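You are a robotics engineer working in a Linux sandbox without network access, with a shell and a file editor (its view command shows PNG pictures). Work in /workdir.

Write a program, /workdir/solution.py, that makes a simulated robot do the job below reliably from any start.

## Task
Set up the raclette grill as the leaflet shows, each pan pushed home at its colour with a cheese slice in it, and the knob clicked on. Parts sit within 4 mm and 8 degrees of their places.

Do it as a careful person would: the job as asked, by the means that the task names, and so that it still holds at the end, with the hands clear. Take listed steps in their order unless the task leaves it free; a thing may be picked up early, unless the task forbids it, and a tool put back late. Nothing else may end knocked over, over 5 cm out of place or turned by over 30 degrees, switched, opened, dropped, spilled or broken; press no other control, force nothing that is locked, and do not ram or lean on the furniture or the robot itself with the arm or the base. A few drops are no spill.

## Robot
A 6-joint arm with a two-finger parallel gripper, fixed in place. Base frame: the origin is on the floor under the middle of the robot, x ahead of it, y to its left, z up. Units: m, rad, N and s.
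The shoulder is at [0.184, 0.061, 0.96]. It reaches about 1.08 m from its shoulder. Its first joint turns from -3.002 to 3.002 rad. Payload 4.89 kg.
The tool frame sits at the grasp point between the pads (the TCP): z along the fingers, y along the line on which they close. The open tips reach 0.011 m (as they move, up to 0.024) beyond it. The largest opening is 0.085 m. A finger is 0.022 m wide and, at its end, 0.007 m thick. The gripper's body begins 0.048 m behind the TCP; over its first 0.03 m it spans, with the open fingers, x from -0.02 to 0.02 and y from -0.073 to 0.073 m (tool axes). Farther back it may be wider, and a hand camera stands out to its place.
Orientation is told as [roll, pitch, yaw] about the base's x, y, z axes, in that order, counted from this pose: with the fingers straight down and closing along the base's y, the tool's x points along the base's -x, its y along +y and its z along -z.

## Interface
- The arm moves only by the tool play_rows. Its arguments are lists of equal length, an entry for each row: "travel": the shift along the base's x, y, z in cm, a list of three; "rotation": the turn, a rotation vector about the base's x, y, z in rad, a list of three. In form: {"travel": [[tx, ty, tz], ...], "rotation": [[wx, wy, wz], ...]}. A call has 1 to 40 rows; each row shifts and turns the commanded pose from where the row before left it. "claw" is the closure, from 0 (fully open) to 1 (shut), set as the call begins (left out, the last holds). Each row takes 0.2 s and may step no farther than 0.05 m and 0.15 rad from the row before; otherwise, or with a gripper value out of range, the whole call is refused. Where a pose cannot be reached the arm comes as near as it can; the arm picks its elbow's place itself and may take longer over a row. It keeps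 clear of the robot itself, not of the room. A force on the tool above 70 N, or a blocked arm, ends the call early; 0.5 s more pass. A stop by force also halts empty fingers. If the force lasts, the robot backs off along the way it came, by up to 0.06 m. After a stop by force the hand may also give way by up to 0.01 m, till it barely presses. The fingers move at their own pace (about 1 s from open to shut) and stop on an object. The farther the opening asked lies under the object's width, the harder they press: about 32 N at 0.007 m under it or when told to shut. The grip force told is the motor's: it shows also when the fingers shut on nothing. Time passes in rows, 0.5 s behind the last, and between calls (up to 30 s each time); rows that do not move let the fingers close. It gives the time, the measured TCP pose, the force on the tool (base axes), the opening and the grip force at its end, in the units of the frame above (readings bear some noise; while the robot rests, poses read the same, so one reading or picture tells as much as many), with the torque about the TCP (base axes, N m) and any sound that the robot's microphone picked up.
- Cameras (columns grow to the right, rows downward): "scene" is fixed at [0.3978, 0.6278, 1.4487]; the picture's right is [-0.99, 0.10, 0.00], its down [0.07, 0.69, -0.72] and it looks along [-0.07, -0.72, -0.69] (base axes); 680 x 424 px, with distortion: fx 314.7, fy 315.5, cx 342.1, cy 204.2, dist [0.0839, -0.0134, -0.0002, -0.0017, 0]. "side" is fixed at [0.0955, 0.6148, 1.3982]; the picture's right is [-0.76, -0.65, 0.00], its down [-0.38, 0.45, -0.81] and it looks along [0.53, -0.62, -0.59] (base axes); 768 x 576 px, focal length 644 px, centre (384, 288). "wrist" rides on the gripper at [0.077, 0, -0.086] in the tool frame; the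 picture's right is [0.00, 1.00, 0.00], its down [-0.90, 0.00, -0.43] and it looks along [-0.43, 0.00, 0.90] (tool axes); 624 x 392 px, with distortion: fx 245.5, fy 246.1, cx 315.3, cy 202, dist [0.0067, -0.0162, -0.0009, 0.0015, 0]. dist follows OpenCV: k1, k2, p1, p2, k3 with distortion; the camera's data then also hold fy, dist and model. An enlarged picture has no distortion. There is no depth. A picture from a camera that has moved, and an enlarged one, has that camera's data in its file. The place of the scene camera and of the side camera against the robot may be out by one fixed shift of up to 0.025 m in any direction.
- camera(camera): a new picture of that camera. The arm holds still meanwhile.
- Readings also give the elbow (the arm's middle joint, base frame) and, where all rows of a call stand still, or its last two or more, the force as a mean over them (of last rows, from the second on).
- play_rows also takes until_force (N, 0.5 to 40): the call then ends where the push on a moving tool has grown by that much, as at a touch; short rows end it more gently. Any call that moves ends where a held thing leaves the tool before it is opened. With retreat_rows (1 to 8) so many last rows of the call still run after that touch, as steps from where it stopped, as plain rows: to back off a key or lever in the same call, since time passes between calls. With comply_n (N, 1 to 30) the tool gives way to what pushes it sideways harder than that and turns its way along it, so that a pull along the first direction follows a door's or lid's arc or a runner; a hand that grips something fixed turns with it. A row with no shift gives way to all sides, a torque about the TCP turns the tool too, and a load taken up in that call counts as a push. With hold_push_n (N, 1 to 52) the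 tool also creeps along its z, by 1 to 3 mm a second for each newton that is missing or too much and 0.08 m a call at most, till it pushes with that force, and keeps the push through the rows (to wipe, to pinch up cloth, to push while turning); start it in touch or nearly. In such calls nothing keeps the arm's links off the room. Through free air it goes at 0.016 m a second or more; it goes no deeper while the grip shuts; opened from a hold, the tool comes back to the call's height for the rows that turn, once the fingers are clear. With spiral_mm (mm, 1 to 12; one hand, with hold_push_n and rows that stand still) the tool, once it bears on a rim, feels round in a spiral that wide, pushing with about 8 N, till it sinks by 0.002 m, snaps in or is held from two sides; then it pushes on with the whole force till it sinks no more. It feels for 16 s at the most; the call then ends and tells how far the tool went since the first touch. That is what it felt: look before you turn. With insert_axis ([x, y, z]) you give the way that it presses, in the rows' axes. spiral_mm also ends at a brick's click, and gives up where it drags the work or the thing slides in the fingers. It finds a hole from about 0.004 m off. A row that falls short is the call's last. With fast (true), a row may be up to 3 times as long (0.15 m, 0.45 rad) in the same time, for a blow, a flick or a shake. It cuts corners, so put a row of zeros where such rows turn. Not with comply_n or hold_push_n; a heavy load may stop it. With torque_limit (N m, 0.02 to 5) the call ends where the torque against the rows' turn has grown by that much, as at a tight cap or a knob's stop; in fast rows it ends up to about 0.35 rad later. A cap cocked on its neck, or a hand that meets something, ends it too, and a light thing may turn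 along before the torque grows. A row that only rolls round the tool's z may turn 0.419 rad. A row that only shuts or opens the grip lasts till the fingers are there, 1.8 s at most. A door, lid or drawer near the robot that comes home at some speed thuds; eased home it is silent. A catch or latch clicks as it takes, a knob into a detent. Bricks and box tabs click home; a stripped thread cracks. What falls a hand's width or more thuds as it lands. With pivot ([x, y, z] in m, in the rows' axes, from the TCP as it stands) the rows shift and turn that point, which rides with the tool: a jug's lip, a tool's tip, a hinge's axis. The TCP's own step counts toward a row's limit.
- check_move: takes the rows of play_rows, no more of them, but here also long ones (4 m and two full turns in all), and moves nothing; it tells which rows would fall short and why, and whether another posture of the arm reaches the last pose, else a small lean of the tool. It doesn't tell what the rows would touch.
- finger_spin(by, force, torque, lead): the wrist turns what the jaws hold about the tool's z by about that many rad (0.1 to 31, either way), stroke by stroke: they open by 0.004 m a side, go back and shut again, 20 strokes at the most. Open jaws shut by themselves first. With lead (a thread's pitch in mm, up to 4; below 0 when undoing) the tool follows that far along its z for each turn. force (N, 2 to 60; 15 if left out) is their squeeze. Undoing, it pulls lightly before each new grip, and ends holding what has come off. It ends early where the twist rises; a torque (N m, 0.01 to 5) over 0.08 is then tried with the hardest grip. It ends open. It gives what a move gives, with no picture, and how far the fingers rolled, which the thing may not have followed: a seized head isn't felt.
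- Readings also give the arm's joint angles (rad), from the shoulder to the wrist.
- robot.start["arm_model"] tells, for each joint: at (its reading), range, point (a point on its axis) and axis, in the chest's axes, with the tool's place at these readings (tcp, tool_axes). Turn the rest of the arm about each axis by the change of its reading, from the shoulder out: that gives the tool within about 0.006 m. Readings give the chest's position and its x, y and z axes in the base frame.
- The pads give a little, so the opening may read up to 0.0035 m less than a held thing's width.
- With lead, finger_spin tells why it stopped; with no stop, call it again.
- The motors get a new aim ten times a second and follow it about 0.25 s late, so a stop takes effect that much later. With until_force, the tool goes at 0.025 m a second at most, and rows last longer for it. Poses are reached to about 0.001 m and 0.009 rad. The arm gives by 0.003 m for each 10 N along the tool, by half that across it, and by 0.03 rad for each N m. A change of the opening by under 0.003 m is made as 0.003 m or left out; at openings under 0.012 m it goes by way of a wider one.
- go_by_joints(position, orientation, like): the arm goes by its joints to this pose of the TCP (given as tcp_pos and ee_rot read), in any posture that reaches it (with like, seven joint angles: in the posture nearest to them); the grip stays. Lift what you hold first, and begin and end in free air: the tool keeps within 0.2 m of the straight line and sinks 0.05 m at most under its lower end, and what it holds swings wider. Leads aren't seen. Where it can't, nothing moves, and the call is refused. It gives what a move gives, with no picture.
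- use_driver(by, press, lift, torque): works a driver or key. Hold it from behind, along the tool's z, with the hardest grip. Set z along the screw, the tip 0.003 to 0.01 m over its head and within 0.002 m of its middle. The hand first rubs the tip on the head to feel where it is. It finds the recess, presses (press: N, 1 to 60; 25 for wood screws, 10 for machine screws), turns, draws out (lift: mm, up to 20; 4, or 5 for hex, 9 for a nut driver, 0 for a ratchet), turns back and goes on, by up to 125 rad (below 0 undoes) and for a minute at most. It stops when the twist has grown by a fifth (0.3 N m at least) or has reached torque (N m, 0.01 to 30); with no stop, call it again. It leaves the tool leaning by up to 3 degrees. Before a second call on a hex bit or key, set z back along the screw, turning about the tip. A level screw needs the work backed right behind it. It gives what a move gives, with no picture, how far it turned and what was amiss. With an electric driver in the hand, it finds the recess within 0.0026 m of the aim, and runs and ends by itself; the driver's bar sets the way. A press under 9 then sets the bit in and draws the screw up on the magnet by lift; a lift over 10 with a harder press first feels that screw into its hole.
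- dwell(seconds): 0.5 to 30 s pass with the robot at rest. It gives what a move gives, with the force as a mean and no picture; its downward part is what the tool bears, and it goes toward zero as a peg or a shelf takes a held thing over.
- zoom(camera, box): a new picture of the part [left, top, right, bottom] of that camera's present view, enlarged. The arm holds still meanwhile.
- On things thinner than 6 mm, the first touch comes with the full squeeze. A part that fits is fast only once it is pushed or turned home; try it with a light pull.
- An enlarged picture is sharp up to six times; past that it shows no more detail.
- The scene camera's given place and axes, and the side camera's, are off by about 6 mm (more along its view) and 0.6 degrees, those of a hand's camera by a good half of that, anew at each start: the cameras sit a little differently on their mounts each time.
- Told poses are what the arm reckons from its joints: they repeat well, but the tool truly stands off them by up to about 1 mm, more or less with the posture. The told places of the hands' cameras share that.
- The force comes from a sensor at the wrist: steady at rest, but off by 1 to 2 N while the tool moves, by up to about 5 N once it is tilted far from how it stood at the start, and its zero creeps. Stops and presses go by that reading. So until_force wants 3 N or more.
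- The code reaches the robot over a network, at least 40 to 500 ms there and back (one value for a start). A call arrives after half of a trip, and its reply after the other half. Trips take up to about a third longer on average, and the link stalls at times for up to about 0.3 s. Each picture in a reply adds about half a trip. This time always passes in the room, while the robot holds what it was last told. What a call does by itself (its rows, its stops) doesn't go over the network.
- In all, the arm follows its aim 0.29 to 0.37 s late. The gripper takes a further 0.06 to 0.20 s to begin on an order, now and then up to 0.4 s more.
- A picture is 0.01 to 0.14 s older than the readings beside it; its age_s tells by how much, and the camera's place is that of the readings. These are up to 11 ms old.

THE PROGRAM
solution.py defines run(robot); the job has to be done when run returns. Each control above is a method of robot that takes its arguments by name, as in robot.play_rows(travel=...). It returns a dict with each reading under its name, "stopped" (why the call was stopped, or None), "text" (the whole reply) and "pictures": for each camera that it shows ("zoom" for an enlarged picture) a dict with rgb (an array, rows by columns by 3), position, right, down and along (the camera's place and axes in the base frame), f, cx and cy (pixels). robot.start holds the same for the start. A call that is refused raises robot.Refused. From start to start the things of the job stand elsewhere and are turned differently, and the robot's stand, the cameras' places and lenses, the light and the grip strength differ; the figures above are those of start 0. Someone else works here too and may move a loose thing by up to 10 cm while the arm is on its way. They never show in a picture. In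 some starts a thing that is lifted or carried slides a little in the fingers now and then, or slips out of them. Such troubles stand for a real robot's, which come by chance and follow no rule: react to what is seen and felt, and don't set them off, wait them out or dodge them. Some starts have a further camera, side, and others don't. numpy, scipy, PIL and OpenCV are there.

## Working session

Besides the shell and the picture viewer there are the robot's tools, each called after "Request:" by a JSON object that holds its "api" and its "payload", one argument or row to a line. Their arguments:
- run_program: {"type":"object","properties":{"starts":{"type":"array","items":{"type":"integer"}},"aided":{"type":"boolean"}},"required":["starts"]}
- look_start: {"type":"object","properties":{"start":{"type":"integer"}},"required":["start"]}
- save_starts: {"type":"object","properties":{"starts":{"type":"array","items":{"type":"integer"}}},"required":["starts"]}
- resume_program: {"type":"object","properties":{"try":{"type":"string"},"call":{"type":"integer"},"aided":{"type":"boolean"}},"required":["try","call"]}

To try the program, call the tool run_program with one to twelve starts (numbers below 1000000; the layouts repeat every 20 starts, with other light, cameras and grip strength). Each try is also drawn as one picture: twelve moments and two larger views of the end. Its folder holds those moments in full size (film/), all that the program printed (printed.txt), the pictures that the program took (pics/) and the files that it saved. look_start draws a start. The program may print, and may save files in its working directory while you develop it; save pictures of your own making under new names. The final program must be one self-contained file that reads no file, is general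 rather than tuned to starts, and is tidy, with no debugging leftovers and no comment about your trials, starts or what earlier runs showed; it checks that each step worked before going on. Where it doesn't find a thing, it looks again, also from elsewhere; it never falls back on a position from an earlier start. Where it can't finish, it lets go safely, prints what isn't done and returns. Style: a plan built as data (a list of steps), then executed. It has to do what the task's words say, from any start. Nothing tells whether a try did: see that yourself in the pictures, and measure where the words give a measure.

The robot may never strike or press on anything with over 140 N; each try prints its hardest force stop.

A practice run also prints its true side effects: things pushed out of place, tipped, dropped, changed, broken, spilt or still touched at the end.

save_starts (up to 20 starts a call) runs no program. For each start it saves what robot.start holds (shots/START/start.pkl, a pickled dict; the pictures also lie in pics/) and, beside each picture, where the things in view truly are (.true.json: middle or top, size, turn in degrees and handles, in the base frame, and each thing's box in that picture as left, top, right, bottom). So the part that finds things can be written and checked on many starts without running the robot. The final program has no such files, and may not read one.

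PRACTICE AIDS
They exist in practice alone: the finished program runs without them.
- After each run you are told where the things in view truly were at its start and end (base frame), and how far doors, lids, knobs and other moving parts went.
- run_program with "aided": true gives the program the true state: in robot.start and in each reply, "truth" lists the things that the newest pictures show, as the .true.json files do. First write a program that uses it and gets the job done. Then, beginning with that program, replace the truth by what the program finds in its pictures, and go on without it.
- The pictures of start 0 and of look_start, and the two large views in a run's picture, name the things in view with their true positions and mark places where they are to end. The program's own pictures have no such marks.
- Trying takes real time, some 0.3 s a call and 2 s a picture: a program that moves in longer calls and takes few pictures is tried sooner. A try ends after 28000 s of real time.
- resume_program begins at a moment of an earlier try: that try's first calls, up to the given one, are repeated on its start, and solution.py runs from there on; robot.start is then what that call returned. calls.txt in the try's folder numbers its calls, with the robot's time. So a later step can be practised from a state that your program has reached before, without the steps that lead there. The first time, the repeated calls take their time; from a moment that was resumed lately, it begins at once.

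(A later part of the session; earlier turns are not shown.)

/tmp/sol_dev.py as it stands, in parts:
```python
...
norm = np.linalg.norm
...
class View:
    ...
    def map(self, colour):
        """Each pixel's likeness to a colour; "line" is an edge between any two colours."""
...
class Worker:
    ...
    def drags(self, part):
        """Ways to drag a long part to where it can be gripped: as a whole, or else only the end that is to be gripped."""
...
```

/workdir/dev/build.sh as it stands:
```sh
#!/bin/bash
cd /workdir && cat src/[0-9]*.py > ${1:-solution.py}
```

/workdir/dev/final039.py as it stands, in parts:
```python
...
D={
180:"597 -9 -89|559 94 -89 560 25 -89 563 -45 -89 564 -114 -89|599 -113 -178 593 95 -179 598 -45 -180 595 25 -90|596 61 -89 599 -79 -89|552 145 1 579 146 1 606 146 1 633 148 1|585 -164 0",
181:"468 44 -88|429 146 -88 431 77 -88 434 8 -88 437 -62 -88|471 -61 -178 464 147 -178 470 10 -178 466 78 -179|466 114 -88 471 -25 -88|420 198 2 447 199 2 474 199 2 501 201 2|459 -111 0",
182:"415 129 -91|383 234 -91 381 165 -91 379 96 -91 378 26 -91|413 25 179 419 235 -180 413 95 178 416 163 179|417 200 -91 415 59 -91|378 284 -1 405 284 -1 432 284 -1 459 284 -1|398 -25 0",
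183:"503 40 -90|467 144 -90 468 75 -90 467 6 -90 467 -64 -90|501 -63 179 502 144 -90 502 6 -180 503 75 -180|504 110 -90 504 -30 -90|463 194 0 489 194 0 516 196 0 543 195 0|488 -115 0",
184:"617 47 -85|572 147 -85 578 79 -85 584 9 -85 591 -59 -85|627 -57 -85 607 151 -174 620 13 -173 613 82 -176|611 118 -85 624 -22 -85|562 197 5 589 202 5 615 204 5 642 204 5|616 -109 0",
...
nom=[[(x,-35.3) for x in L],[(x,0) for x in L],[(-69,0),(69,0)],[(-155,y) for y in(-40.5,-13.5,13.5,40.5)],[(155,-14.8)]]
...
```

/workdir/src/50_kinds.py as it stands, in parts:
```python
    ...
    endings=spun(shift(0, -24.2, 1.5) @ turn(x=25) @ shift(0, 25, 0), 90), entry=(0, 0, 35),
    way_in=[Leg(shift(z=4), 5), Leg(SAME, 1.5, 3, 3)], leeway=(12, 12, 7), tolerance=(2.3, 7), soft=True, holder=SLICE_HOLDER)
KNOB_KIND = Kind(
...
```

```bash
cd /workdir && cat >> dev/final039.py <<'E'
print()
PP=[];SS=[];PL=[];SC=[]
for s,t in D.items():
    g,*G=[np.array(p.split(),float).reshape(-1,3) for p in t.split('|')]; g=g[0]
    def loc(P,a):
        c,n=np.cos(np.radians(a)),np.sin(np.radians(a)); return (P[:,:2]-g[:2])@np.array([[c,-n],[n,c]])
    a=min(g[2]+np.linspace(-.5,.5,21),key=lambda a:((loc(G[3],a)-nom[3])**2).sum()+4*((loc(G[4],a)-nom[4])**2).sum())
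    p=loc(G[0],a)-nom[0]; l=loc(G[1],a); l=l[np.argsort(l[:,0])]-nom[1]
    PP.append(p);SS.append(l);PL.append(loc(G[2],a)-nom[2]);SC.append(loc(G[3],a)-nom[3])
    print(s,'pan',np.round(p,1).tolist(),'slice-pan',np.round(l-p,1).tolist())
PP,SS,PL,SC=map(np.array,(PP,SS,PL,SC))
np.set_printoptions(precision=2,suppress=True)
for n,A in (('pan',PP),('slice',SS),('slice-pan',SS-PP),('plate',PL),('scraper',SC)): print(n,'mean',A.mean(0).tolist().__repr__()[:0],A.mean((0,1)),'sd',A.std((0,1)),'by lane',A.mean(0).ravel())
E
python dev/final039.py | tail -18; grep -n "BOWL" src/*.py; cat src/60_scene.py; cat dev/hooks.py
```

```text
180 pan [[-0.4, -0.3], [-0.4, -0.9], [0.7, 0.5], [0.7, -0.2]] slice-pan [[-0.2, -1.3], [0.8, -0.3], [0.8, -0.3], [-0.2, -0.3]]
181 pan [[-0.1, 0.7], [-0.1, -0.3], [0.0, -0.2], [1.1, -0.2]] slice-pan [[0.5, -0.3], [0.5, -0.3], [-0.5, 0.8], [0.5, -1.3]]
182 pan [[-0.9, 1.4], [-0.9, 0.6], [-0.8, -0.1], [0.2, 0.2]] slice-pan [[-1.7, 0.7], [1.4, -0.3], [0.4, -1.3], [0.4, -0.3]]
183 pan [[-0.5, -0.6], [-0.5, 0.3], [-0.5, -0.7], [0.5, -0.8]] slice-pan [[0.0, -0.3], [0.0, -0.3], [0.0, -0.3], [-1.0, -1.3]]
184 pan [[-0.2, -0.3], [-1.0, -0.6], [0.3, -1.1], [-0.4, -0.4]] slice-pan [[-0.7, -0.1], [0.2, -0.2], [-0.7, 0.9], [1.3, 0.7]]
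185 pan [[-1.1, -2.0], [-1.1, -1.1], [-1.1, -2.3], [-0.1, -2.4]] slice-pan [[-0.4, 1.7], [-0.4, 0.7], [-0.4, 0.7], [0.6, -0.3]]
186 pan [[-1.2, 0.4], [-0.2, -1.0], [-1.2, -0.4], [-1.2, -0.8]] slice-pan [[0.7, -1.3], [0.7, 0.7], [0.7, -0.3], [0.7, -0.3]]
187 pan [[-0.5, 0.2], [-0.5, -1.7], [-0.5, -0.7], [-0.5, -0.6]] slice-pan [[-0.0, -0.3], [1.0, -0.3], [-1.0, 0.7], [-0.0, 0.7]]
188 pan [[-0.9, 0.3], [-0.5, -0.2], [-1.1, -0.5], [-0.7, 0.1]] slice-pan [[-0.2, -0.1], [-1.2, 0.0], [-0.1, 0.9], [-0.2, -0.1]]
189 pan [[-1.5, -0.8], [-0.5, -1.7], [-0.5, -1.7], [-0.5, -1.6]] slice-pan [[1.0, -0.3], [-2.0, -1.3], [-1.0, -0.3], [-0.0, -1.3]]
190 pan [[-0.1, 0.2], [0.9, -1.1], [0.9, -0.3], [-0.1, 0.4]] slice-pan [[0.6, -0.3], [1.6, 0.7], [-0.4, -0.3], [-0.4, -0.3]]
191 pan [[-1.4, -0.9], [-0.4, -1.8], [-0.4, -0.6], [-0.4, -0.5]] slice-pan [[0.9, -0.3], [-0.1, 0.7], [-0.1, -0.3], [-0.1, -0.3]]
pan mean  [-0.41 -0.54] sd [0.61 0.8 ] by lane [-0.73 -0.13 -0.43 -0.78 -0.36 -0.67 -0.12 -0.57]
slice mean  [-0.36 -0.65] sd [0.97 0.96] by lane [-0.69 -0.31 -0.21 -0.78 -0.55 -0.6   0.01 -0.93]
slice-pan mean  [ 0.05 -0.12] sd [0.76 0.69] by lane [ 0.04 -0.18  0.21 -0.01 -0.18  0.07  0.13 -0.36]
plate mean  [-0.16  0.76] sd [1.35 0.32] by lane [-1.39  0.76  1.08  0.77]
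scraper mean  [ 0.07 -0.15] sd [0.96 0.66] by lane [ 0.42  0.04  0.12 -0.41  0.06 -0.14 -0.33 -0.11]
src/20_shapes.py:8:BOWL = 35.3
src/20_shapes.py:27:            Hollow("grey", block(None, about(0, 63.4), about(BOWL, 63.4), (0, 12.3), corner=6, edge=3).points),
src/20_shapes.py:29:            *[block(None, about(side, 1), about(BOWL, 54), (3, 11.3)) for side in (-30, 30)],
src/20_shapes.py:30:            *[block(None, about(0, 54), about(BOWL + side, 1), (3, 11.3)) for side in (-30, 30)]]
src/70_job.py:64:        plan += [Step(f"lay a slice in the {part.name}", Part("cheese slice", SLICE_KIND), part, shift(0, BOWL, 4)),
src/70_job.py:65:                 Step(f"push the {part.name} home", part, grill, shift(x, -BOWL, 20), look_first=True)]
# ---------------------------------------------------------------- the table and what lies on it

TABLE_HEIGHT = 740  # roughly; the grill's pose gives it exactly
SEARCH_SWINGS = (35, 120)  # from the front, and then from behind
CLEAR_FIT = 0.7     # the support beyond which no better fit is sought


def grid(middle, radius, grain):
    steps = np.arange(-radius, radius, grain)
    return np.stack(np.meshgrid(steps, steps, [0.0]), axis=-1).reshape(-1, 3) + middle


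def patch(middle, depth, width):
    return middle + np.array(list(itertools.product((-depth, depth), (-width, width), (0, 50))))


def apart(shape, a, b):
    """The farthest that a corner of the shape at one pose lies from those at the other."""
    corners = np.vstack([solid.points[::4] for solid in shape[:2]])
    every = np.vstack([solid.points for solid in shape[:2]])
    return norm(moved(a, corners)[:, None] - moved(b, every), axis=2).min(axis=1).max()


def distinct(shape, poses, gap, count):
    kept = []
    for pose in poses:
        if len(kept) < count and all(apart(shape, pose, other) > gap for other in kept):
            kept.append(pose)
    return kept


def at_height(pose, height):
    return shift(z=height - pose[2, 3]) @ pose


def lowered(steps, floor, free):
    """The bends of a way let down as far as it is free, so that a load never has far to fall."""
    lows = []
    for step in steps:
        while step[2, 3] - 10 >= floor - 0.1 and free(shift(z=-10) @ step):
            step = shift(z=-10) @ step
        lows.append(step[2, 3])
    steps = [at_height(step, max(lows[max(0, n - 1):n + 2])) for n, step in enumerate(steps)]
    bends = norm(np.diff([bearing(step) for step in steps], 2, axis=0), axis=1) > 0.01
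    return list(itertools.compress(steps, [True, *bends, True]))


def solids(things):
    return [solid.at(pose) for shape, pose in things for solid in shape if solid.colour != "line"]


class Scene:
    def __init__(self, arm):
        self.arm, self.grill, self.table = arm, Part("grill", GRILL_KIND), None
        self.parts, self.trays, self.holders = [], [], []
        self.ghosts = {}  # where each lost part and its riders were last, kept clear of until it is found

    def known(self):
        return [part for part in [self.grill, *self.parts] if part.known]

    def riders(self, base):
        return [part for part in self.known() if part.rides(base)]

    def screens(self, part):
        return [(other.kind.shape, other.pose) for other in self.known() if other is not part] + self.holders

    def obstacles(self, without=()):
        things = [(part.kind.shape, part.pose) for part in self.known() if part not in without]
        trays = [(TRAY[1:] + TRAY_RIMS, tray) for tray in self.trays]
        return solids(itertools.chain(things, *self.ghosts.values(), trays, self.holders, [(ROOM, self.table)]))

    def lose(self, part):
        if part.known:
            self.ghosts.setdefault(part, [(each.kind.shape, each.pose) for each in (part, *self.riders(part))])
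        part.set(None)
        part.doubtful = True

    def confirm(self, part):
        self.ghosts.pop(part, None)
        part.doubtful = False

    def over_table(self, points, margin=0):
        return (abs(moved(inv(self.table), points)[..., :2]) + margin < (650, 260)).all(axis=-1)

    def ground(self, points):
        """The points that are over the table, set on the table, a tray or the grill."""
        points = points.copy()
        points[:, 2] = self.table[2, 3]
        tops = [(tray, (160, 118), 6) for tray in self.trays] + [(self.grill.pose, (172, 56), 79)] * self.grill.known
        for pose, half, height in tops:
            points[(abs(moved(inv(pose), points)[:, :2]) < half).all(axis=1), 2] += height
        return points[self.over_table(points)]

    # ---- getting about

    def clear_ways(self, target):
        """Ways to the target that are clear of everything, the lowest first. A load may go round what is much higher."""
        start, load = self.arm.pose, self.riders(self.arm)
        carried = solids([(part.kind.shape, inv(start) @ part.pose) for part in load])
        body, obstacles = self.arm.body() + carried, self.obstacles(load)
        overhang = max((norm((part.surround(0) - spot(start))[:, :2], axis=1).max() for part in load), default=0)
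        sagged = shift(z=-7 - 0.22 * overhang)  # a load may slide down and droop in the fingers

        def free(pose):
            return clear(carried, [sagged @ pose], obstacles, 9) and clear(body, [pose], obstacles, 9)

        if not clear(body, [target], obstacles, 2):
            return
        axes = self.grill.pose[:3, :2].T if load else []
        corners = [[shift(*axis * (axis @ (spot(start) - spot(target)))) @ target] for axis in axes]
        heights = min(start[2, 3], target[2, 3]) + np.arange(0, 330, 10 if load else 20)
        for height, between in sorted(itertools.product(heights, [[], *corners]), key=lambda way: way[0] + 35 * len(way[1])):
            way = [at_height(start, max(height, start[2, 3])), *[at_height(corner, height) for corner in between],
                   at_height(target, height if load else max(height, target[2, 3]))]
            steps = path(way, 15, 8)
            if all(map(free, steps)) and clear(body, path([way[-1], target], 15, 8), obstacles, 2):
                if load:
                    yield lowered(way[:1] + steps, heights[0], free) + [target]
                yield way + [target]

    def route(self, target):
        """The lowest clear way to the target that is within reach, if there is one."""
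        if abs(bearing(target)[3] - wrist_middle(target)) < 165:
            for refusals, way in enumerate(itertools.islice(self.clear_ways(target), 24)):
                if self.arm.reaches(way):
                    return way
                if not refusals and not self.arm.reaches([target]):
                    break
        return None

    def travel(self, *targets):
        """Goes to the first of the targets that it can get to."""
        way = next(filter(None, map(self.route, targets)), None)
        if way is None:
            raise Trouble("there is no clear way")
        self.arm.move(*way, stride=25 if self.riders(self.arm) else 40)

    def look(self, points, distance, swing, pitch=-12):
        """Points the hand at the points, its camera swung aside from the robot's side, and takes a picture."""
        middle = (points.min(axis=0) + points.max(axis=0)) / 2
        yaw = np.degrees(np.arctan2(middle[1], middle[0]))
        self.travel(*[stance(*middle, yaw + swing * share, 0, lean) @ shift(z=-distance - more)
                      for more, share, lean in itertools.product((0, 60), (1, 0.5), (pitch, 0, 15, -35))])
        return self.arm.view(points)

    def overview(self, x, y, yaw):
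        """A picture of the whole table from above (x, y), and the points on the table that it is to show."""
        self.arm.move(at_height(self.arm.pose, max(self.arm.pose[2, 3], TABLE_HEIGHT + 300)),
                      stance(x, y, TABLE_HEIGHT + 400, yaw, 0, 12))
        points = grid((x, y, TABLE_HEIGHT if self.table is None else self.table[2, 3]), 600, GRILL_KIND.grain)
        points = points[abs(points[:, 0] - x) < 250]
        return self.arm.view(points), points

    # ---- finding things

    def survey(self):
        """Finds the grill, and calibrates the camera on it."""
        for vantage in ((560, 50, 0), (480, 200, 25), (480, -100, -25), (650, 50, 0)):
            view, points = self.overview(*vantage)
            for _, pose in self.candidates([view], self.grill, points, GRILL_KIND.rests)[:1]:
                self.grill.set(pose)
                self.table = shift(*spot(pose)) @ turn(z=-90)
                views = [self.look(self.grill.surround(15), 220, swing, 0) for swing in (0, 60, -60)]
                views += [self.look(patch(moved(pose, (end * 155, 0, 40)), 70, 45), 130, end * swing, pitch)
                          for end in (-1, 1) for swing, pitch in ((70, -20), (0, 15), (-70, -20))]
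                self.arm.mount, pose = calibrate(views, pose)
                self.grill.set(pose)
                self.table = at_height(self.table, pose[2, 3])
                if all(self.shows(self.grill, [view]) for view in views):
                    self.grill.doubtful = self.grill.laid_out = False
                    return views
            self.grill.set(None)
            self.table, self.arm.mount = None, SAME
        raise Trouble("the grill is not to be seen")

    def take_stock(self):
        """Finds the trays at both sides of the grill, and on them the parts that still lie as laid out."""
        parts, sights = [part for part in self.parts if part.laid_out], []
        view, points = self.overview(*np.clip(spot(self.table)[:2], (500, -100), (650, 250)), 0)
        self.trays = []
        for side in (-1, 1):
            beside = points[side * moved(inv(self.table), points)[:, 0] > 250]
            found = [tray for _, tray in self.candidates([view], Part("tray", TRAY_KIND), beside, TRAY_KIND.rests)[:1]]
            self.trays += found
            middle = spot(found[0]) if found else moved(self.table, (side * 335, 0, 0))
            sights.append((middle, [self.look(patch(middle, 150, 110), 200, side * swing) for swing in (-35, 35)]))
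        if len(self.trays) == 2 and parts == self.parts:  # the leaflet stands midway behind the trays
            self.table[:2, 3] = np.mean(self.trays, axis=0)[:2, 3]
        self.holders = []
        for part in parts:
            self.lose(part)
        for _, views in sights:
            self.blank_known(views)
        for part in parts:
            self.find_laid_out(part, sights)
        for kind in (SLICE_KIND, SCRAPER_KIND):  # like parts are used from the nearest on
            row = [part for part in parts if part.kind is kind]
            poses = sorted((part.pose for part in row if part.known), key=lambda pose: pose[0, 3])
            for part, pose in itertools.zip_longest(row, poses):
                part.set(pose)
        for part in parts:
            if part.known:
                self.confirm(part)

    def find_laid_out(self, part, sights):
        kind, found = part.kind, []
        for middle, views in sights:
            ground = self.ground(grid(middle, 165, kind.grain))
            found += [(support, pose, views) for support, pose in self.candidates(
                views, part, ground[abs(ground[:, 1] - middle[1]) < 125], kind.rests, kind.holder)]
        if found:
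            _, pose, views = max(found, key=lambda item: item[0])
            part.set(pose)
            if kind.holder:  # holders stand square on their tray, whose turn is the easier to see
                tray = min(self.trays, key=lambda tray: norm(spot(tray) - part.middle), default=pose)
                angle = (heading(tray) - heading(pose) + 45) % 90 - 45
                part.set(shift(*part.middle) @ turn(z=angle) @ shift(*-part.middle) @ pose)
                self.holders.append((kind.holder, part.pose))
                self.refit(part, views, NEARLY[:5] + (0.2,))
            for view in views:
                view.blank(kind.shape, part.pose)

    def blank_known(self, views):
        for view, part in itertools.product(views, self.known()):
            if not part.doubtful:
                view.blank(part.kind.shape, part.pose)

    def candidates(self, views, part, ground, rests, holder=()):
        """Where the pictures may show the part: (support, pose), the best first."""
        shape, grain = [*part.kind.shape, *holder], part.kind.grain

        def refined(poses):
            fits = [fit(views, shape, pose, LEVEL, None, self.screens(part), (2 * grain, 1.5 * grain) + REACHES) for pose in poses]
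            return sorted([(support, pose) for pose, support in fits], key=lambda item: -item[0])

        rough = [pose for view in views for pose in distinct(shape, rough_poses(view, shape, rests, ground, grain), 5 * grain, 4)]
        found = refined(distinct(shape, rough, grain, 8))
        for _ in range(2):  # parallel edges can hold a fit beside the true place, so the best is tried from all round
            if found and 0.25 < found[0][0] < 0.6:
                found = refined([found[0][1]] + [shift(*moved(turn(z=angle), (2.5 * grain, 0, 0))) @ found[0][1]
                                                 for angle in range(0, 360, 60)])[:1] + found[1:]
        return [(support, pose) for support, pose in found if support > 0.7 * part.kind.least_support]

    def shows(self, part, views):
        """Whether the pictures show the part right where it is thought to be."""
        _, support = fit(views, part.shape, part.pose, STEADY, None, self.screens(part), FINE, credit=5)
        return support > part.kind.least_support

    def refit(self, part, views, *spreads, frame=None, credit=0):
        """Corrects the part's pose if the pictures bear it out, and tells how well they do, or else 0.

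        The larger a correction, the more clearly it has to fit better.
        """
        frame = shift(*part.middle) @ turn(z=heading(part.pose)) if frame is None else frame
        starts = [(spreads[0], np.zeros(6), FINE)]
        for spread in spreads:
            offsets = [side * step for step in np.diag(spread) if step.max() >= 3 for side in (1.5, -1.5)]
            starts += [(spread, offset, REACHES) for offset in [np.zeros(6), *offsets]]
        shape, fits = part.shape, []
        for spread, offset, reaches in starts:
            start = frame @ twist(offset) @ inv(frame) @ part.pose
            pose, support = fit(views, shape, start, spread, frame, self.screens(part), reaches, credit)
            fits.append((support - min(0.18, 0.03 * apart(shape, part.pose, pose)), support, pose))
            if fits[-1][0] > CLEAR_FIT:
                break
        _, support, pose = max(fits, key=lambda item: item[0])
        if support < part.kind.least_support:
            return 0
        part.set(pose, part.base)
        return support

    def tumble(self, part, views, support):
        """Tries a fallen part rolled, tipped, nearer and farther, and takes a pose that fits clearly better."""
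        centre, screens = shift(*moved(inv(part.pose), part.middle)), self.screens(part)
        turns = [SAME, *part.kind.near_twins, *[turn(*side * by) for by in np.diag((20, 20, 45)) for side in (1, -1)]]
        best, pose = 0, part.pose
        for _ in range(5):
            sights = [spot(pose @ centre) - spot(view.camera) for view in views]
            shifts = [SAME] + [shift(*depth * sight / norm(sight)) for sight in sights for depth in (-12, 12)]
            starts = [along @ pose @ centre @ about_middle for along in shifts for about_middle in turns]
            fits = [fit(views, part.shape, start @ inv(centre), TUMBLED, start, screens) for start in starts]
            better = [(found, share) for found, share in fits
                      if share > best + 0.02 and (share < 0.5 or self.has_room(part, found))]
            pose, best = max(better, key=lambda item: item[1], default=(pose, best))
            if not better or not 0.25 < best < CLEAR_FIT:
                break
        if best < max(CLEAR_FIT - 0.05, support + 0.08):
            return support
        part.set(pose)
        return best

    def study(self, part, spreads, swings=(-45, 45)):
        """Looks closely from two sides at where the part should be, and tells whether it is there."""
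        views = [self.look(part.surround(30), 110, swing) for swing in swings]
        if part.base is not None and not self.refit(part.base, views, STEADY, credit=20):
            part.base.doubtful = True
        support = self.refit(part, views, *spreads)
        if support < CLEAR_FIT and part.kind.strays and part.base is None and not part.laid_out:
            support = self.tumble(part, views, support)
        if not support:
            return False
        for rider in self.parts:
            if rider.base is part and rider.doubtful:
                rider.doubtful = not self.refit(rider, views, NEARLY, SEATED, credit=10)
        return True

    def has_room(self, part, pose):
        """Whether the part can be at the pose, and not inside another thing."""
        others = solids([(other.kind.shape, other.pose) for other in self.known()
                         if not (other.doubtful or other is part or other.rides(part))])
        others += solids([(TRAY[1:], tray) for tray in self.trays] + [(ROOM[:1], self.table)])
        return clear(part.kind.shape, [pose], [solid for solid in others if not isinstance(solid, Hollow)], -6)

    def search(self, part):
        """Looks for a lost part round its last place, and then all over the table."""
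        kind = part.kind
        places = [moved(self.table, (x, y, 0)) for x in (-540, -335, -110, 110, 335, 540) for y in (-110, 60)]
        self.lose(part)
        if part in self.ghosts:
            last = spot(at_height(self.ghosts[part][0][1], self.table[2, 3]))
            places = [last] + sorted(places, key=lambda place: norm(place - last))
        for swing, middle in itertools.product(SEARCH_SWINGS[part.searches:][:1], places):
            with suppress(Trouble):
                views = [self.look(patch(middle, 130, 130), 180, side * swing) for side in (-1, 1)]
                self.blank_known(views)
                ground = self.ground(grid(middle, 150, kind.grain))
                found = self.candidates(views, part, ground, [*kind.rests, *kind.strays])
                for pose in [pose for _, pose in found if self.has_room(part, shift(z=10) @ pose)][:2]:
                    part.set(pose)
                    if self.study(part, (LEVEL, kind.tilted)) and self.has_room(part, part.pose):
                        return self.confirm(part)
            self.lose(part)
        part.searches += 1
        raise Trouble(f"the {part.name} is not to be seen")

    def locate(self, part):
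        """Makes sure of where the part is."""
        if part.doubtful:
            self.arm.grip(85)
            spreads = (NEARLY, SEATED if part.base else LEVEL, part.kind.tilted)
            if part.known and any(self.study(part, spreads, swings) for swings in ((-45, 45), (80, 10))):
                self.confirm(part)
            elif part.laid_out:
                self.take_stock()
            if part.doubtful:
                part.laid_out = False
                self.search(part)

    def inspect(self):
        """Looks the grill over, and doubts each part on it that does not show where it was left."""
        self.arm.grip(85)
        views = [self.look(self.grill.surround(50), 180, swing, 0) for swing in (-45, 45)]
        self.grill.doubtful = not self.refit(self.grill, views, STEADY)
        for part in self.parts:
            part.doubtful |= part.base is self.grill and not self.shows(part, views)




# ======== development hooks (not part of the final program)
import pickle as _pk, time as _tm, traceback as _tb, sys as _sys
np.set_printoptions(precision=1, suppress=True, linewidth=200)
_D = dict(n=0, truth=None, t=0, fits=[], sup=[], all={}, cap=2600, t0=None)
class _Cap(BaseException): pass
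_read = Arm.read
def _r(self, reply):
    if reply.get('truth'): _D['truth'] = reply['truth']
    _D['t'] = reply['time']; _D['F'] = reply['wrist_force']; _D['G'] = reply['gripper_force']; _D['text'] = reply['text']; s = _read(self, reply)
    for l in reply['text'].splitlines():
        if 'heard' in l or 'out of reach' in l: print(f"      ! {_D['t']:.0f}s", l[:150])
    if s and 'changed by as much' not in s: print(f"      ! {_D['t']:.0f}s stopped", s[:120], spot(self.pose))
    if _D['t'] > _D['cap']: raise _Cap()
    return s
Arm.read = _r
_view = Arm.view
def _v(self, points):
    v = _view(self, points)
    _D['n'] += 1; v.n = _D['n']; v.truth = _D['truth']
    _pk.dump(dict(rgb=cv2.imencode('.jpg', np.uint8(_D['rgb']), [1, 97, cv2.IMWRITE_JPEG_SAMPLING_FACTOR, 0x111111])[1], told=v.told, tool=v.tool, opening=v.opening, mount=v.mount, f=v.focal, c=v.centre, truth=v.truth), open(f'v{v.n:03d}.pk', 'wb'))
    return v
Arm.view = _v
_vi = View.__init__
def _vinit(self, picture, *a): _D['rgb'] = picture['rgb']; _vi(self, picture, *a)
View.__init__ = _vinit
def _nm(part): return {'cheese slice': 'slice'}.get(part.name, part.name.split()[0])
def _err(part, truth):
    c = part.middle + (0, 0, -2)*np.array(part.name == 'grill'); T = [t for t in (truth or []) if _nm(part) in t['name']]
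    if not T: return ''
    t = min(T, key=lambda t: norm(1000*np.array(t['centre'])-c)); q = part.pose
    return f"err {c-1000*np.array(t['centre'])} yaw {(heading(q)-t['yaw']+45)%90-45:.1f} tilt {slant(q[:3,2]):.1f}/{t['tilt']}"
_fit = fit
def fit(*a, **k):
    q, s = _fit(*a, **k); _D['sup'].append((s, q))
    if _sys._getframe(1).f_code.co_name == 'shows': print(f'    shows sup {s:.2f} at', spot(q).round())
    return q, s
def _pack(screens, c): return [([(x.colour, x.points, isinstance(x, Hollow)) for x in sh], p) for sh, p in screens if norm(spot(p)-c) < 250]
_refit = Scene.refit
def _rf(self, part, views, *spreads, **k):
    _D['sup'] = []; prior, c = part.pose, part.middle; ok = _refit(self, part, views, *spreads, **k); who = _sys._getframe(1).f_code.co_name
    F = views[-1].tool[:3, :3] if who == 'holds' else np.eye(3); S = [s for s, q in _D['sup']]
    used = [i for i, (s, q) in enumerate(_D['sup']) if np.allclose(q, part.pose, atol=1e-6)]
    if who != 'find_laid_out': print(f"    {'fit' if ok else 'FAIL'} {who} {_nm(part)} v{[v.n for v in views]} sup {S[0]:.2f}" + (f"->{S[used[0]]:.2f}#{used[0]}" if used and used[0] else f"(max {max(S):.2f})" if not ok else '') + f" d {(part.middle-c)@F} {turn_of(part.pose@inv(prior))@F} {_err(part, views[-1].truth)}")
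    _D['fits'].append(dict(who=who, name=_nm(part), v=[v.n for v in views], prior=prior, pose=part.pose if ok else max(_D['sup'], key=lambda x: x[0])[1], ok=ok, sup=max(S), spreads=spreads, frame=k.get('frame'), credit=k.get('credit', 0), screens=_pack(self.screens(part), c)))
    return ok
Scene.refit = _rf
_tumble = Scene.tumble
def _tu(self, part, views, support):
    c = part.middle; r = _tumble(self, part, views, support)
    if r != support:
        print(f'    tumble {support:.2f}->{r:.2f}', part.middle.round(), (part.middle-c).round(), 'up', part.pose[2, :3].round(2)); _D['fits'][-1].update(pose=part.pose, ok=True, sup=r)
    return r
Scene.tumble = _tu
_cand = Scene.candidates
def _cd(self, views, part, *a):
    _D['sup'] = []; r = _cand(self, views, part, *a); who = _sys._getframe(1).f_code.co_name
    if who == 'search':
        print(f"    candidates {part.name} v{[v.n for v in views]}", [(round(float(s), 2), spot(q).round().tolist(), round(slant(q[:3, 2]))) for s, q in sorted(_D['sup'], key=lambda x: -x[0])[:3]],
              'truth', [(t['centre'], t['yaw'], t['tilt']) for t in (views[0].truth or []) if _nm(part) in t['name']])
        for s, q in sorted(_D['sup'], key=lambda x: -x[0])[:1]: _D['fits'].append(dict(who=who, name=_nm(part), v=[v.n for v in views], prior=q, pose=q, ok=True, sup=s, spreads=[LEVEL], frame=None, credit=0, screens=_pack(self.screens(part), spot(q))))
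    if who == 'find_laid_out': _D.setdefault('st', {}).setdefault(id(part), []).append(round(float(r[0][0]), 2) if r else 0)
    return r
Scene.candidates = _cd
_move = Arm.move
def _m(self, *poses, **k):
    ok = _move(self, *poses, **k)
    if k.get('guard') and (not ok or k['stride'] <= 1 or k['guard'] > 10): print(f"    move {k['stride']}/{k['guard']}N {'free' if ok else 'TOUCH'} short {spot(self.pose)-spot(poses[-1])} F {_D['F']} op {self.opening:.1f} g {_D['G']}")
    return ok
Arm.move = _m
_click = Arm.click
def _cl(self):
    a = spot(self.pose).copy(); t = _D['t']; r = _click(self); print('    click', r, spot(self.pose)-a, f"{_D['t']-t:.1f}s F", _D['F'], ' | '.join(l for l in _D['text'].splitlines() if 'went' in l or 'felt' in l or 'spiral' in l)[:300]); return r
Arm.click = _cl
_lift = Worker.lift
def _l(self, part):
    rest = Arm.rest
    def r(s): rest(s); print(f'    weight {s.burden-self.unladen:.1f} op {s.opening:.1f} g {_D["G"]}')
    Arm.rest = r
    try: _lift(self, part)
    finally: Arm.rest = rest
Worker.lift = _l
_attempt = Worker.attempt
def _p(self, step):
    print(f"[{_D['t']:.0f}s] {step.words} try {step.tries+1}"); _attempt(self, step)
    if step.part.known and step.base.known:
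        e = min([inv(step.goal) @ step.part.pose @ t for t in step.part.kind.twins], key=lambda e: norm(turn_of(e))); print('    DONE' if step.done else '    UNDONE', spot(e), turn_of(e))
Worker.attempt = _p
_choose = Worker.choose
def _c(self, step, pose):
    global clear
    cl, rc, log = clear, Arm.reaches, []
    def c2(*a): r = cl(*a); log.append(('pick' if len(a[1]) > 1 else 'put', r)); return r
    def r2(s, p): r = rc(s, p); log.append(('reach', r)); return r
    clear, Arm.reaches = c2, r2
    try: r = _choose(self, step, pose)
    finally: clear, Arm.reaches = cl, rc
    who = _sys._getframe(1).f_code.co_name
    if who in ('detours', 'drags'):
        _D['det'] = _D.get('det', 0)+1
        if not r and _D['det'] <= 0: print('    detour no way', step.aside, {k: log.count(k) for k in set(log)})
        return r
    if not r and step.aside and who == 'advance': return r
    if not r: _D['det'] = 0; print('    no way', {k: log.count(k) for k in set(log)}, step.part.middle.round(), step.part.pose[:3, 1].round(2), step.part.pose[:3, 2].round(2)); return r
    if who == 'advance': return r
    pass; print('    choose' + ' ASIDE'*step.aside, step.kind.grasps.index(r[0]), 'pick', bearing(step.part.pose@r[1]@r[0].tool).round(), 'put', bearing(step.goal@r[2]@r[0].tool).round(), r[3]); return r
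Worker.choose = _c
_drag = Worker.drag
def _dg(self, part, way, places):
    rest = Arm.rest; F = []
    def r(s): rest(s); F.append(round(-s.burden, 1))
    Arm.rest = r
    try: _drag(self, part, way, places)
    finally: Arm.rest = rest; print('    drag', way.round(), F)
Worker.drag = _dg
_stock = Scene.take_stock
def _s(self):
    _D['st'] = {}; _D['all'] = {}; _stock(self)
    print(f"[{_D['t']:.0f}s] mount", spot(self.arm.mount), turn_of(self.arm.mount), 'grill', spot(self.grill.pose), round(heading(self.grill.pose), 1), 'trays', [(spot(t).round(), round(heading(t), 1)) for t in self.trays])
    for p in self.parts:
        e = _err(p, list(_D['all'].values())) if p.known else 'MISSING'
        if p.laid_out: print('  stock', p.name, _D['st'].get(id(p)), p.middle.round() if p.known else '', round(heading(p.pose)) if p.known else '', e)
Scene.take_stock = _s
_run = run
class _Spy:
    def __init__(s, r): s.__dict__['r'] = r
    def __getattr__(s, k): return getattr(s.r, k)
    def zoom(s, **k):
        o = s.r.zoom(**k); _D['truth'] = o.get('truth'); _D['all'].update({(t['name'], tuple(t['centre'])): t for t in _D['truth'] or []}); return o
def run(robot):
    try: _run(_Spy(robot))
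    except BaseException: print(_tb.format_exc())
    _pk.dump(_D['fits'], open('fits.pk', 'wb')); print('end', _D['t'], 'cpu', _tm.process_time(), '\n'*3000)
```

```bash
cd /workdir && python - <<'E'
import glob,re,numpy as np
first=[];drags=[];pans=[]
for f in sorted(glob.glob('runs/03[0378]_*/printed.txt')):
    L=[l for l in open(f) if l.strip()]; cur=None; prev=None; dragged=False
    for l in L:
        m=re.match(r'\[\d+s\] (.*) try (\d+)',l)
        if m: cur=m.group(1); dragged=False; continue
        if l.startswith('    drag') and cur and 'slice' in cur: dragged=l.strip()
        m=re.match(r'    (UN)?DONE \[(.*?)\] \[(.*?)\]',l)
        if m and cur:
            e=np.array(m.group(2).split(),float); a=np.array(m.group(3).split(),float)
            if 'slice' in cur:
                if dragged: drags.append((f[5:17],prev,e,dragged))
                elif np.linalg.norm(e)<12: first.append(e)
                prev=e
            elif 'push' in cur and np.linalg.norm(e)<8: pans.append(e)
first=np.array(first);pans=np.array(pans)
np.set_printoptions(precision=2,suppress=True)
n=np.linalg.norm(first,axis=1); print(len(first),first.mean(0),first.std(0),[(t,int((n>t).sum())) for t in (1,1.3,1.5,1.8,2,2.3)])
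n=np.linalg.norm(pans,axis=1); print(len(pans),pans.mean(0),pans.std(0),[(t,int((n>t).sum())) for t in (1,1.3,1.5,1.8,2,2.5)])
for d in drags: print(*d)
E
grep -h -B1 -A3 "move 1/4N" runs/033_start16[0-3]/printed.txt | grep "move 1/4N" | head -20
```

```text
170 [ 0.01 -0.31  0.03] [0.82 0.65 0.42] [(1, 75), (1.3, 40), (1.5, 24), (1.8, 12), (2, 8), (2.3, 3)]
152 [-0.13  0.32  0.29] [0.54 0.85 0.32] [(1, 67), (1.3, 40), (1.5, 23), (1.8, 10), (2, 6), (2.5, 2)]
033_start168 [-0.3  0.1  0.1] [-0.5  0.7  0. ] drag [ 1. -3. -0.] [0.2, -0.6, -0.4, -0.5, -0.6, 0.2, -0.2, 1.2, 1.2, 1.9, 2.3]
033_start172 [-2.5  0.5  0. ] [-0.1  0.2  0.1] drag [ 2. -1. -0.] [0.3, 0.2, 0.3, 0.3, 0.8, 0.7, 2.1, 2.2, 2.9]
037_start145 [ 0.9 -0.7 -0. ] [ 3.   2.  -0.1] drag [-2.  4.  0.] [0.4, 1.3, 1.0, 1.7, 1.8, 2.5]
037_start145 [ 3.   2.  -0.1] [ 2.8  1.1 -0.2] drag [-2.  3.  0.] [0.0, 0.3, 1.5, 1.4, 2.4]
037_start145 [ 2.8  1.1 -0.2] [2.8 0.4 0.3] drag [-1.  3.  0.] [0.1, 1.9, 2.5]
037_start145 [-1.6  1.6  2.4] [ 0.2 -0.8  0. ] drag [ 2. -1. -0.] [0.4, 0.6, 0.3, 0.6, 0.6, 0.8, 0.6, 0.6, 0.6, 0.4, 1.2, 1.2, 1.3, 2.8]
037_start147 [1.2 0.1 0. ] [ 2.8  2.9 -0.2] drag [-4.  2.  0.] [1.0, 1.5, 2.9, 2.6, 3.6]
037_start147 [ 2.8  2.9 -0.2] [ 2.9  2.6 -0. ] drag [-4.  1.  0.] [0.7, 1.3, 2.5, 2.8]
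037_start147 [ 2.9  2.6 -0. ] [ 2.3  2.4 -0.2] drag [-4.  2.  0.] [1.1, 2.8, 2.7, 3.5]
037_start147 [ 2.3  2.4 -0.2] [ 0.5  1.  -0. ] drag [-3.  1.  0.] [1.1, 2.2, 3.5]
037_start147 [-0.8 -0.7  0.1] [2.1 2.9 0.7] drag [-3.  2. -0.] []
037_start147 [2.1 2.9 0.7] [2.1 2.9 0.7] drag [-3.  2. -0.] []
037_start147 [2.1 2.9 0.7] [2.1 2.9 0.7] drag [-3.  2. -0.] []
037_start147 [2.1 2.9 0.7] [2.1 2.9 0.7] drag [-3.  2. -0.] []
037_start149 [ 0.8 -0.7  0. ] [-0.9 -0.8  0.2] drag [ 4. -2. -0.] [0.5, 0.2, 0.4, 0.4, 0.2, 0.5, 0.2, 0.5, 0.3, 1.7, 1.8, 2.9]
037_start149 [1.  0.1 0.1] [-0.   0.2  0. ] drag [ 4.  0. -0.] [1.0, 1.0, 0.8, 0.8, 0.8, 0.8, 0.7, 1.4, 1.3, 2.2, 2.3, 3.1]
037_start152 [-0.   0.4  0. ] [-0.2  0.1  0. ] drag [ 4. -1. -0.] [0.4, 0.8, 0.7, 0.4, 0.5, 1.2, 1.2, 1.1, 2.4, 3.2]
037_start152 [1.3 0.1 0. ] [-0.2 -0.7  0. ] drag [ 3.  1. -0.] [0.7, 1.0, 0.8, 1.1, 1.4, 1.0, 2.4, 2.2, 3.1]
037_start158 [ 0.3 -0.4  0. ] [ 0.2  1.  -0.1] drag [ 3.  0. -0.] [0.8, 0.7, 0.8, 0.9, 1.5, 1.5, 2.5, 2.8, 3.6]
038_start144 [ 0.5 -0.4  0. ] [ 0.4 -0.6  0. ] drag [ 2.  1. -0.] [-0.4, -0.2, 0.0, 0.5, 1.4, 1.4, 2.2]
038_start144 [ 0.2 -0.7  0. ] [-0.3  0.4 -0. ] drag [-1. -2. -0.] [0.1, 0.3, 0.8, 0.7, 0.9, 1.0, 1.2, 2.2]
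038_start145 [ 1.3 -0.6 -0.3] [0.4 0.4 0.5] drag [-0.  3. -0.] [0.7, 0.8, 0.9, 0.7, 1.3, 1.2, 1.3, 2.2, 3.1]
038_start145 [ 0.6 -0.6 -0. ] [-0.1  0.1  0. ] drag [-2. -2.  0.] [0.5, 0.8, 1.5, 1.7, 2.7]
038_start146 [0.2 1.  0. ] [0.7 0.  0. ] drag [-2.  2. -0.] [-0.5, -0.1, 0.5, 0.4, 0.8, 0.8, 1.9]
038_start146 [ 0.3 -0.5  0. ] [0.7 1.6 0.4] drag [-2.  1. -0.] [-0.3, 0.2, 0.3, 0.4, 1.8]
038_start146 [-1.   0.7  0. ] [-0.4 -0.3  0. ] drag [ 2. -2.  0.] [0.2, 0.2, 0.2, 1.0, 1.0, 2.1, 2.0, 2.8]
038_start148 [-0.1  0.3  0. ] [-0.2 -0.7  0. ] drag [ 3.  1. -0.] [-1.2, -0.1, 0.2, 0.3, 1.3]
038_start148 [-0.2 -1.1  0.1] [ 0.1 -0.8  0. ] drag [ 4.  1. -0.] [-0.3, 0.2, 0.4, 0.8, 0.6, 1.9]
038_start148 [ 0.9 -1.   0. ] [-0.  -0.4  0. ] drag [ 4.  2. -0.] [-0.9, 0.3, 0.1, 1.1, 1.4]
038_start150 [0.1 0.  0. ] [-0.7 -0.7 -0.4] drag [ 2. -0. -0.] [0.2, 0.0, 0.0, 0.5, 0.1, 0.5, 0.1, 1.5, 1.5, 2.2, 2.4]
038_start150 [-0.7 -0.7 -0.4] [ 0.1 -1.1 -0.2] drag [ 1. -0.  0.] [0.2, -0.1, 0.6, 0.6, 0.4, -0.2, 0.7, 2.0, 1.9, 2.3]
038_start150 [ 0.1 -1.1 -0.2] [ 0.2 -1.1 -0.4] drag [1. 0. 0.] [0.2, 0.3, 0.5, 0.5, 0.6, 1.1, 0.8, 1.4, 1.5, 2.6]
038_start150 [ 0.2 -1.1 -0.4] [-0.1 -1.1 -0.6] drag [1. 0. 0.] [0.1, 0.2, 0.7, 0.8, 0.4, 1.0, 0.6, 1.7, 2.1, 2.4]
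038_start150 [ 0.  -0.8  0. ] [ 0.8 -1.6  0.2] drag [4. 3. 0.] [0.0, -0.2, 0.4, 0.3, 1.7, 1.4, 2.8]
038_start150 [ 0.8 -1.6  0.2] [ 3.2 -1.9  0.2] drag [ 2.  3. -0.] []
038_start150 [ 3.2 -1.9  0.2] [ 3.2 -1.9  0.2] drag [ 2.  3. -0.] []
038_start150 [ 3.2 -1.9  0.2] [ 3.2 -1.9  0.2] drag [ 2.  3. -0.] []
038_start150 [ 1.1 -1.2  0.1] [-0.8 -0.9  0. ] drag [ 4. -1. -0.] [-0.4, 0.1, 0.0, 0.3, -0.2, 0.7, 0.8, 0.4, 2.0]
038_start150 [-0.8 -0.9  0. ] [ 3.2 -1.9  0.2] drag [ 2.  3. -0.] []
038_start150 [ 3.2 -1.9  0.2] [ 3.2 -1.9  0.2] drag [ 2.  3. -0.] []
038_start150 [ 3.2 -1.9  0.2] [ 3.2 -1.9  0.2] drag [ 2.  3. -0.] []
038_start150 [ 3.2 -1.9  0.2] [ 3.2 -1.9  0.2] drag [ 2.  3. -0.] []
038_start151 [ 0.5 -1.1  0. ] [1.9 1.4 0.5] drag [-4. -0.  0.] [1.1, 2.3, 3.3]
038_start151 [1.9 1.4 0.5] [1.2 0.5 0.3] drag [-2.  0. -0.] [1.2, 3.6]
038_start151 [-0.7 -0.8  0. ] [ 0.  -0.6  0. ] drag [ 3. -2. -0.] [1.0, 1.2, 0.8, 1.0, 1.6, 1.6, 2.5, 3.6]
038_start151 [ 0.6 -0.3  0. ] [-0.3  0.4  0. ] drag [-1.  3. -0.] [1.0, 1.1, 1.3, 1.1, 1.2, 2.2, 2.2, 3.1]
038_start153 [0.2 0.4 0. ] [-0.6 -1.1  0.6] drag [ 4. -1. -0.] [0.3, 0.9, 1.0, 0.9, 0.8, 1.2, 1.3, 2.1, 2.4]
038_start158 [ 0.4 -0.   0. ] [0.5 1.6 0.6] drag [ 4.  0. -0.] [1.2, 1.4, 1.3, 1.3, 1.2, 2.3, 2.3, 3.3]
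038_start158 [0.5 1.6 0.6] [0.2 5.8 0.7] drag [-6.  1. -0.] []
038_start158 [0.2 5.8 0.7] [0.2 5.8 0.7] drag [-6.  1. -0.] []
038_start158 [0.2 5.8 0.7] [0.2 5.8 0.7] drag [-6.  1. -0.] []
038_start158 [ 3.  -0.3 -4.3] [-76.7  -2.7  -4.1] drag [-3.  0.  0.] [0.9, 1.0, 1.0, 0.8, 1.0, 1.1, 0.9, 1.0, 1.0, 2.1, 2.0, 3.9]
038_start158 [-0.9 -0.2 -0. ] [0.7 0.  0. ] drag [0. 3. 0.] [0.7, 1.3, 2.4, 2.2, 3.3]
038_start158 [ 0.8 -0.2 -0.2] [ 0.5 -0.5  0.1] drag [ 4.  3. -0.] [0.6, 1.1, 1.0, 1.9, 1.9, 3.2]
038_start158 [0.7 0.5 0. ] [0.2 5.8 0.7] drag [-6.  1. -0.] []
038_start158 [0.2 5.8 0.7] [0.2 5.8 0.7] drag [-6.  1. -0.] []
038_start158 [0.2 5.8 0.7] [0.2 5.8 0.7] drag [-6.  1. -0.] []
038_start158 [0.2 5.8 0.7] [0.2 5.8 0.7] drag [-6.  1. -0.] []
    move 1/4N free short [-0.4 -0.3 -0.1] F [-1.3, -0.6, 1.9] op 15.9 g 42.6
    move 1/4N free short [-0.4 -0.2 -0.1] F [-0.4, 0.3, -0.4] op 15.9 g 43.0
    move 1/4N free short [-0.  -0.5  0.1] F [0.3, -0.6, -1.0] op 15.9 g 43.0
    move 1/4N free short [-0.2  0.  -0.1] F [-0.5, -0.5, -1.1] op 15.9 g 43.3
    move 1/4N free short [0.2 0.6 0.2] F [-0.4, -0.4, -0.6] op 15.9 g 29.5
    move 1/4N free short [ 0.  -0.2 -0.1] F [0.0, 0.7, -0.7] op 15.9 g 28.8
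    move 1/4N free short [ 0.  -0.3  0.2] F [-0.6, 0.8, -0.3] op 15.9 g 29.0
    move 1/4N free short [ 0.1  0.5 -0.1] F [-0.6, 0.7, 0.0] op 15.9 g 28.9
```

```bash
cd /workdir && cp solution.py /tmp/solution_039.py && sed -i 's/leeway=(12, 12, 7), tolerance=(2.3, 7)/leeway=(12, 12, 7), tolerance=(1.6, 7)/' src/50_kinds.py && dev/build.sh && python -m py_compile solution.py && diff /tmp/solution_039.py solution.py
```

```text
748c748
<     way_in=[Leg(shift(z=4), 5), Leg(SAME, 1.5, 3, 3)], leeway=(12, 12, 7), tolerance=(2.3, 7), soft=True, holder=SLICE_HOLDER)
---
>     way_in=[Leg(shift(z=4), 5), Leg(SAME, 1.5, 3, 3)], leeway=(12, 12, 7), tolerance=(1.6, 7), soft=True, holder=SLICE_HOLDER)
```

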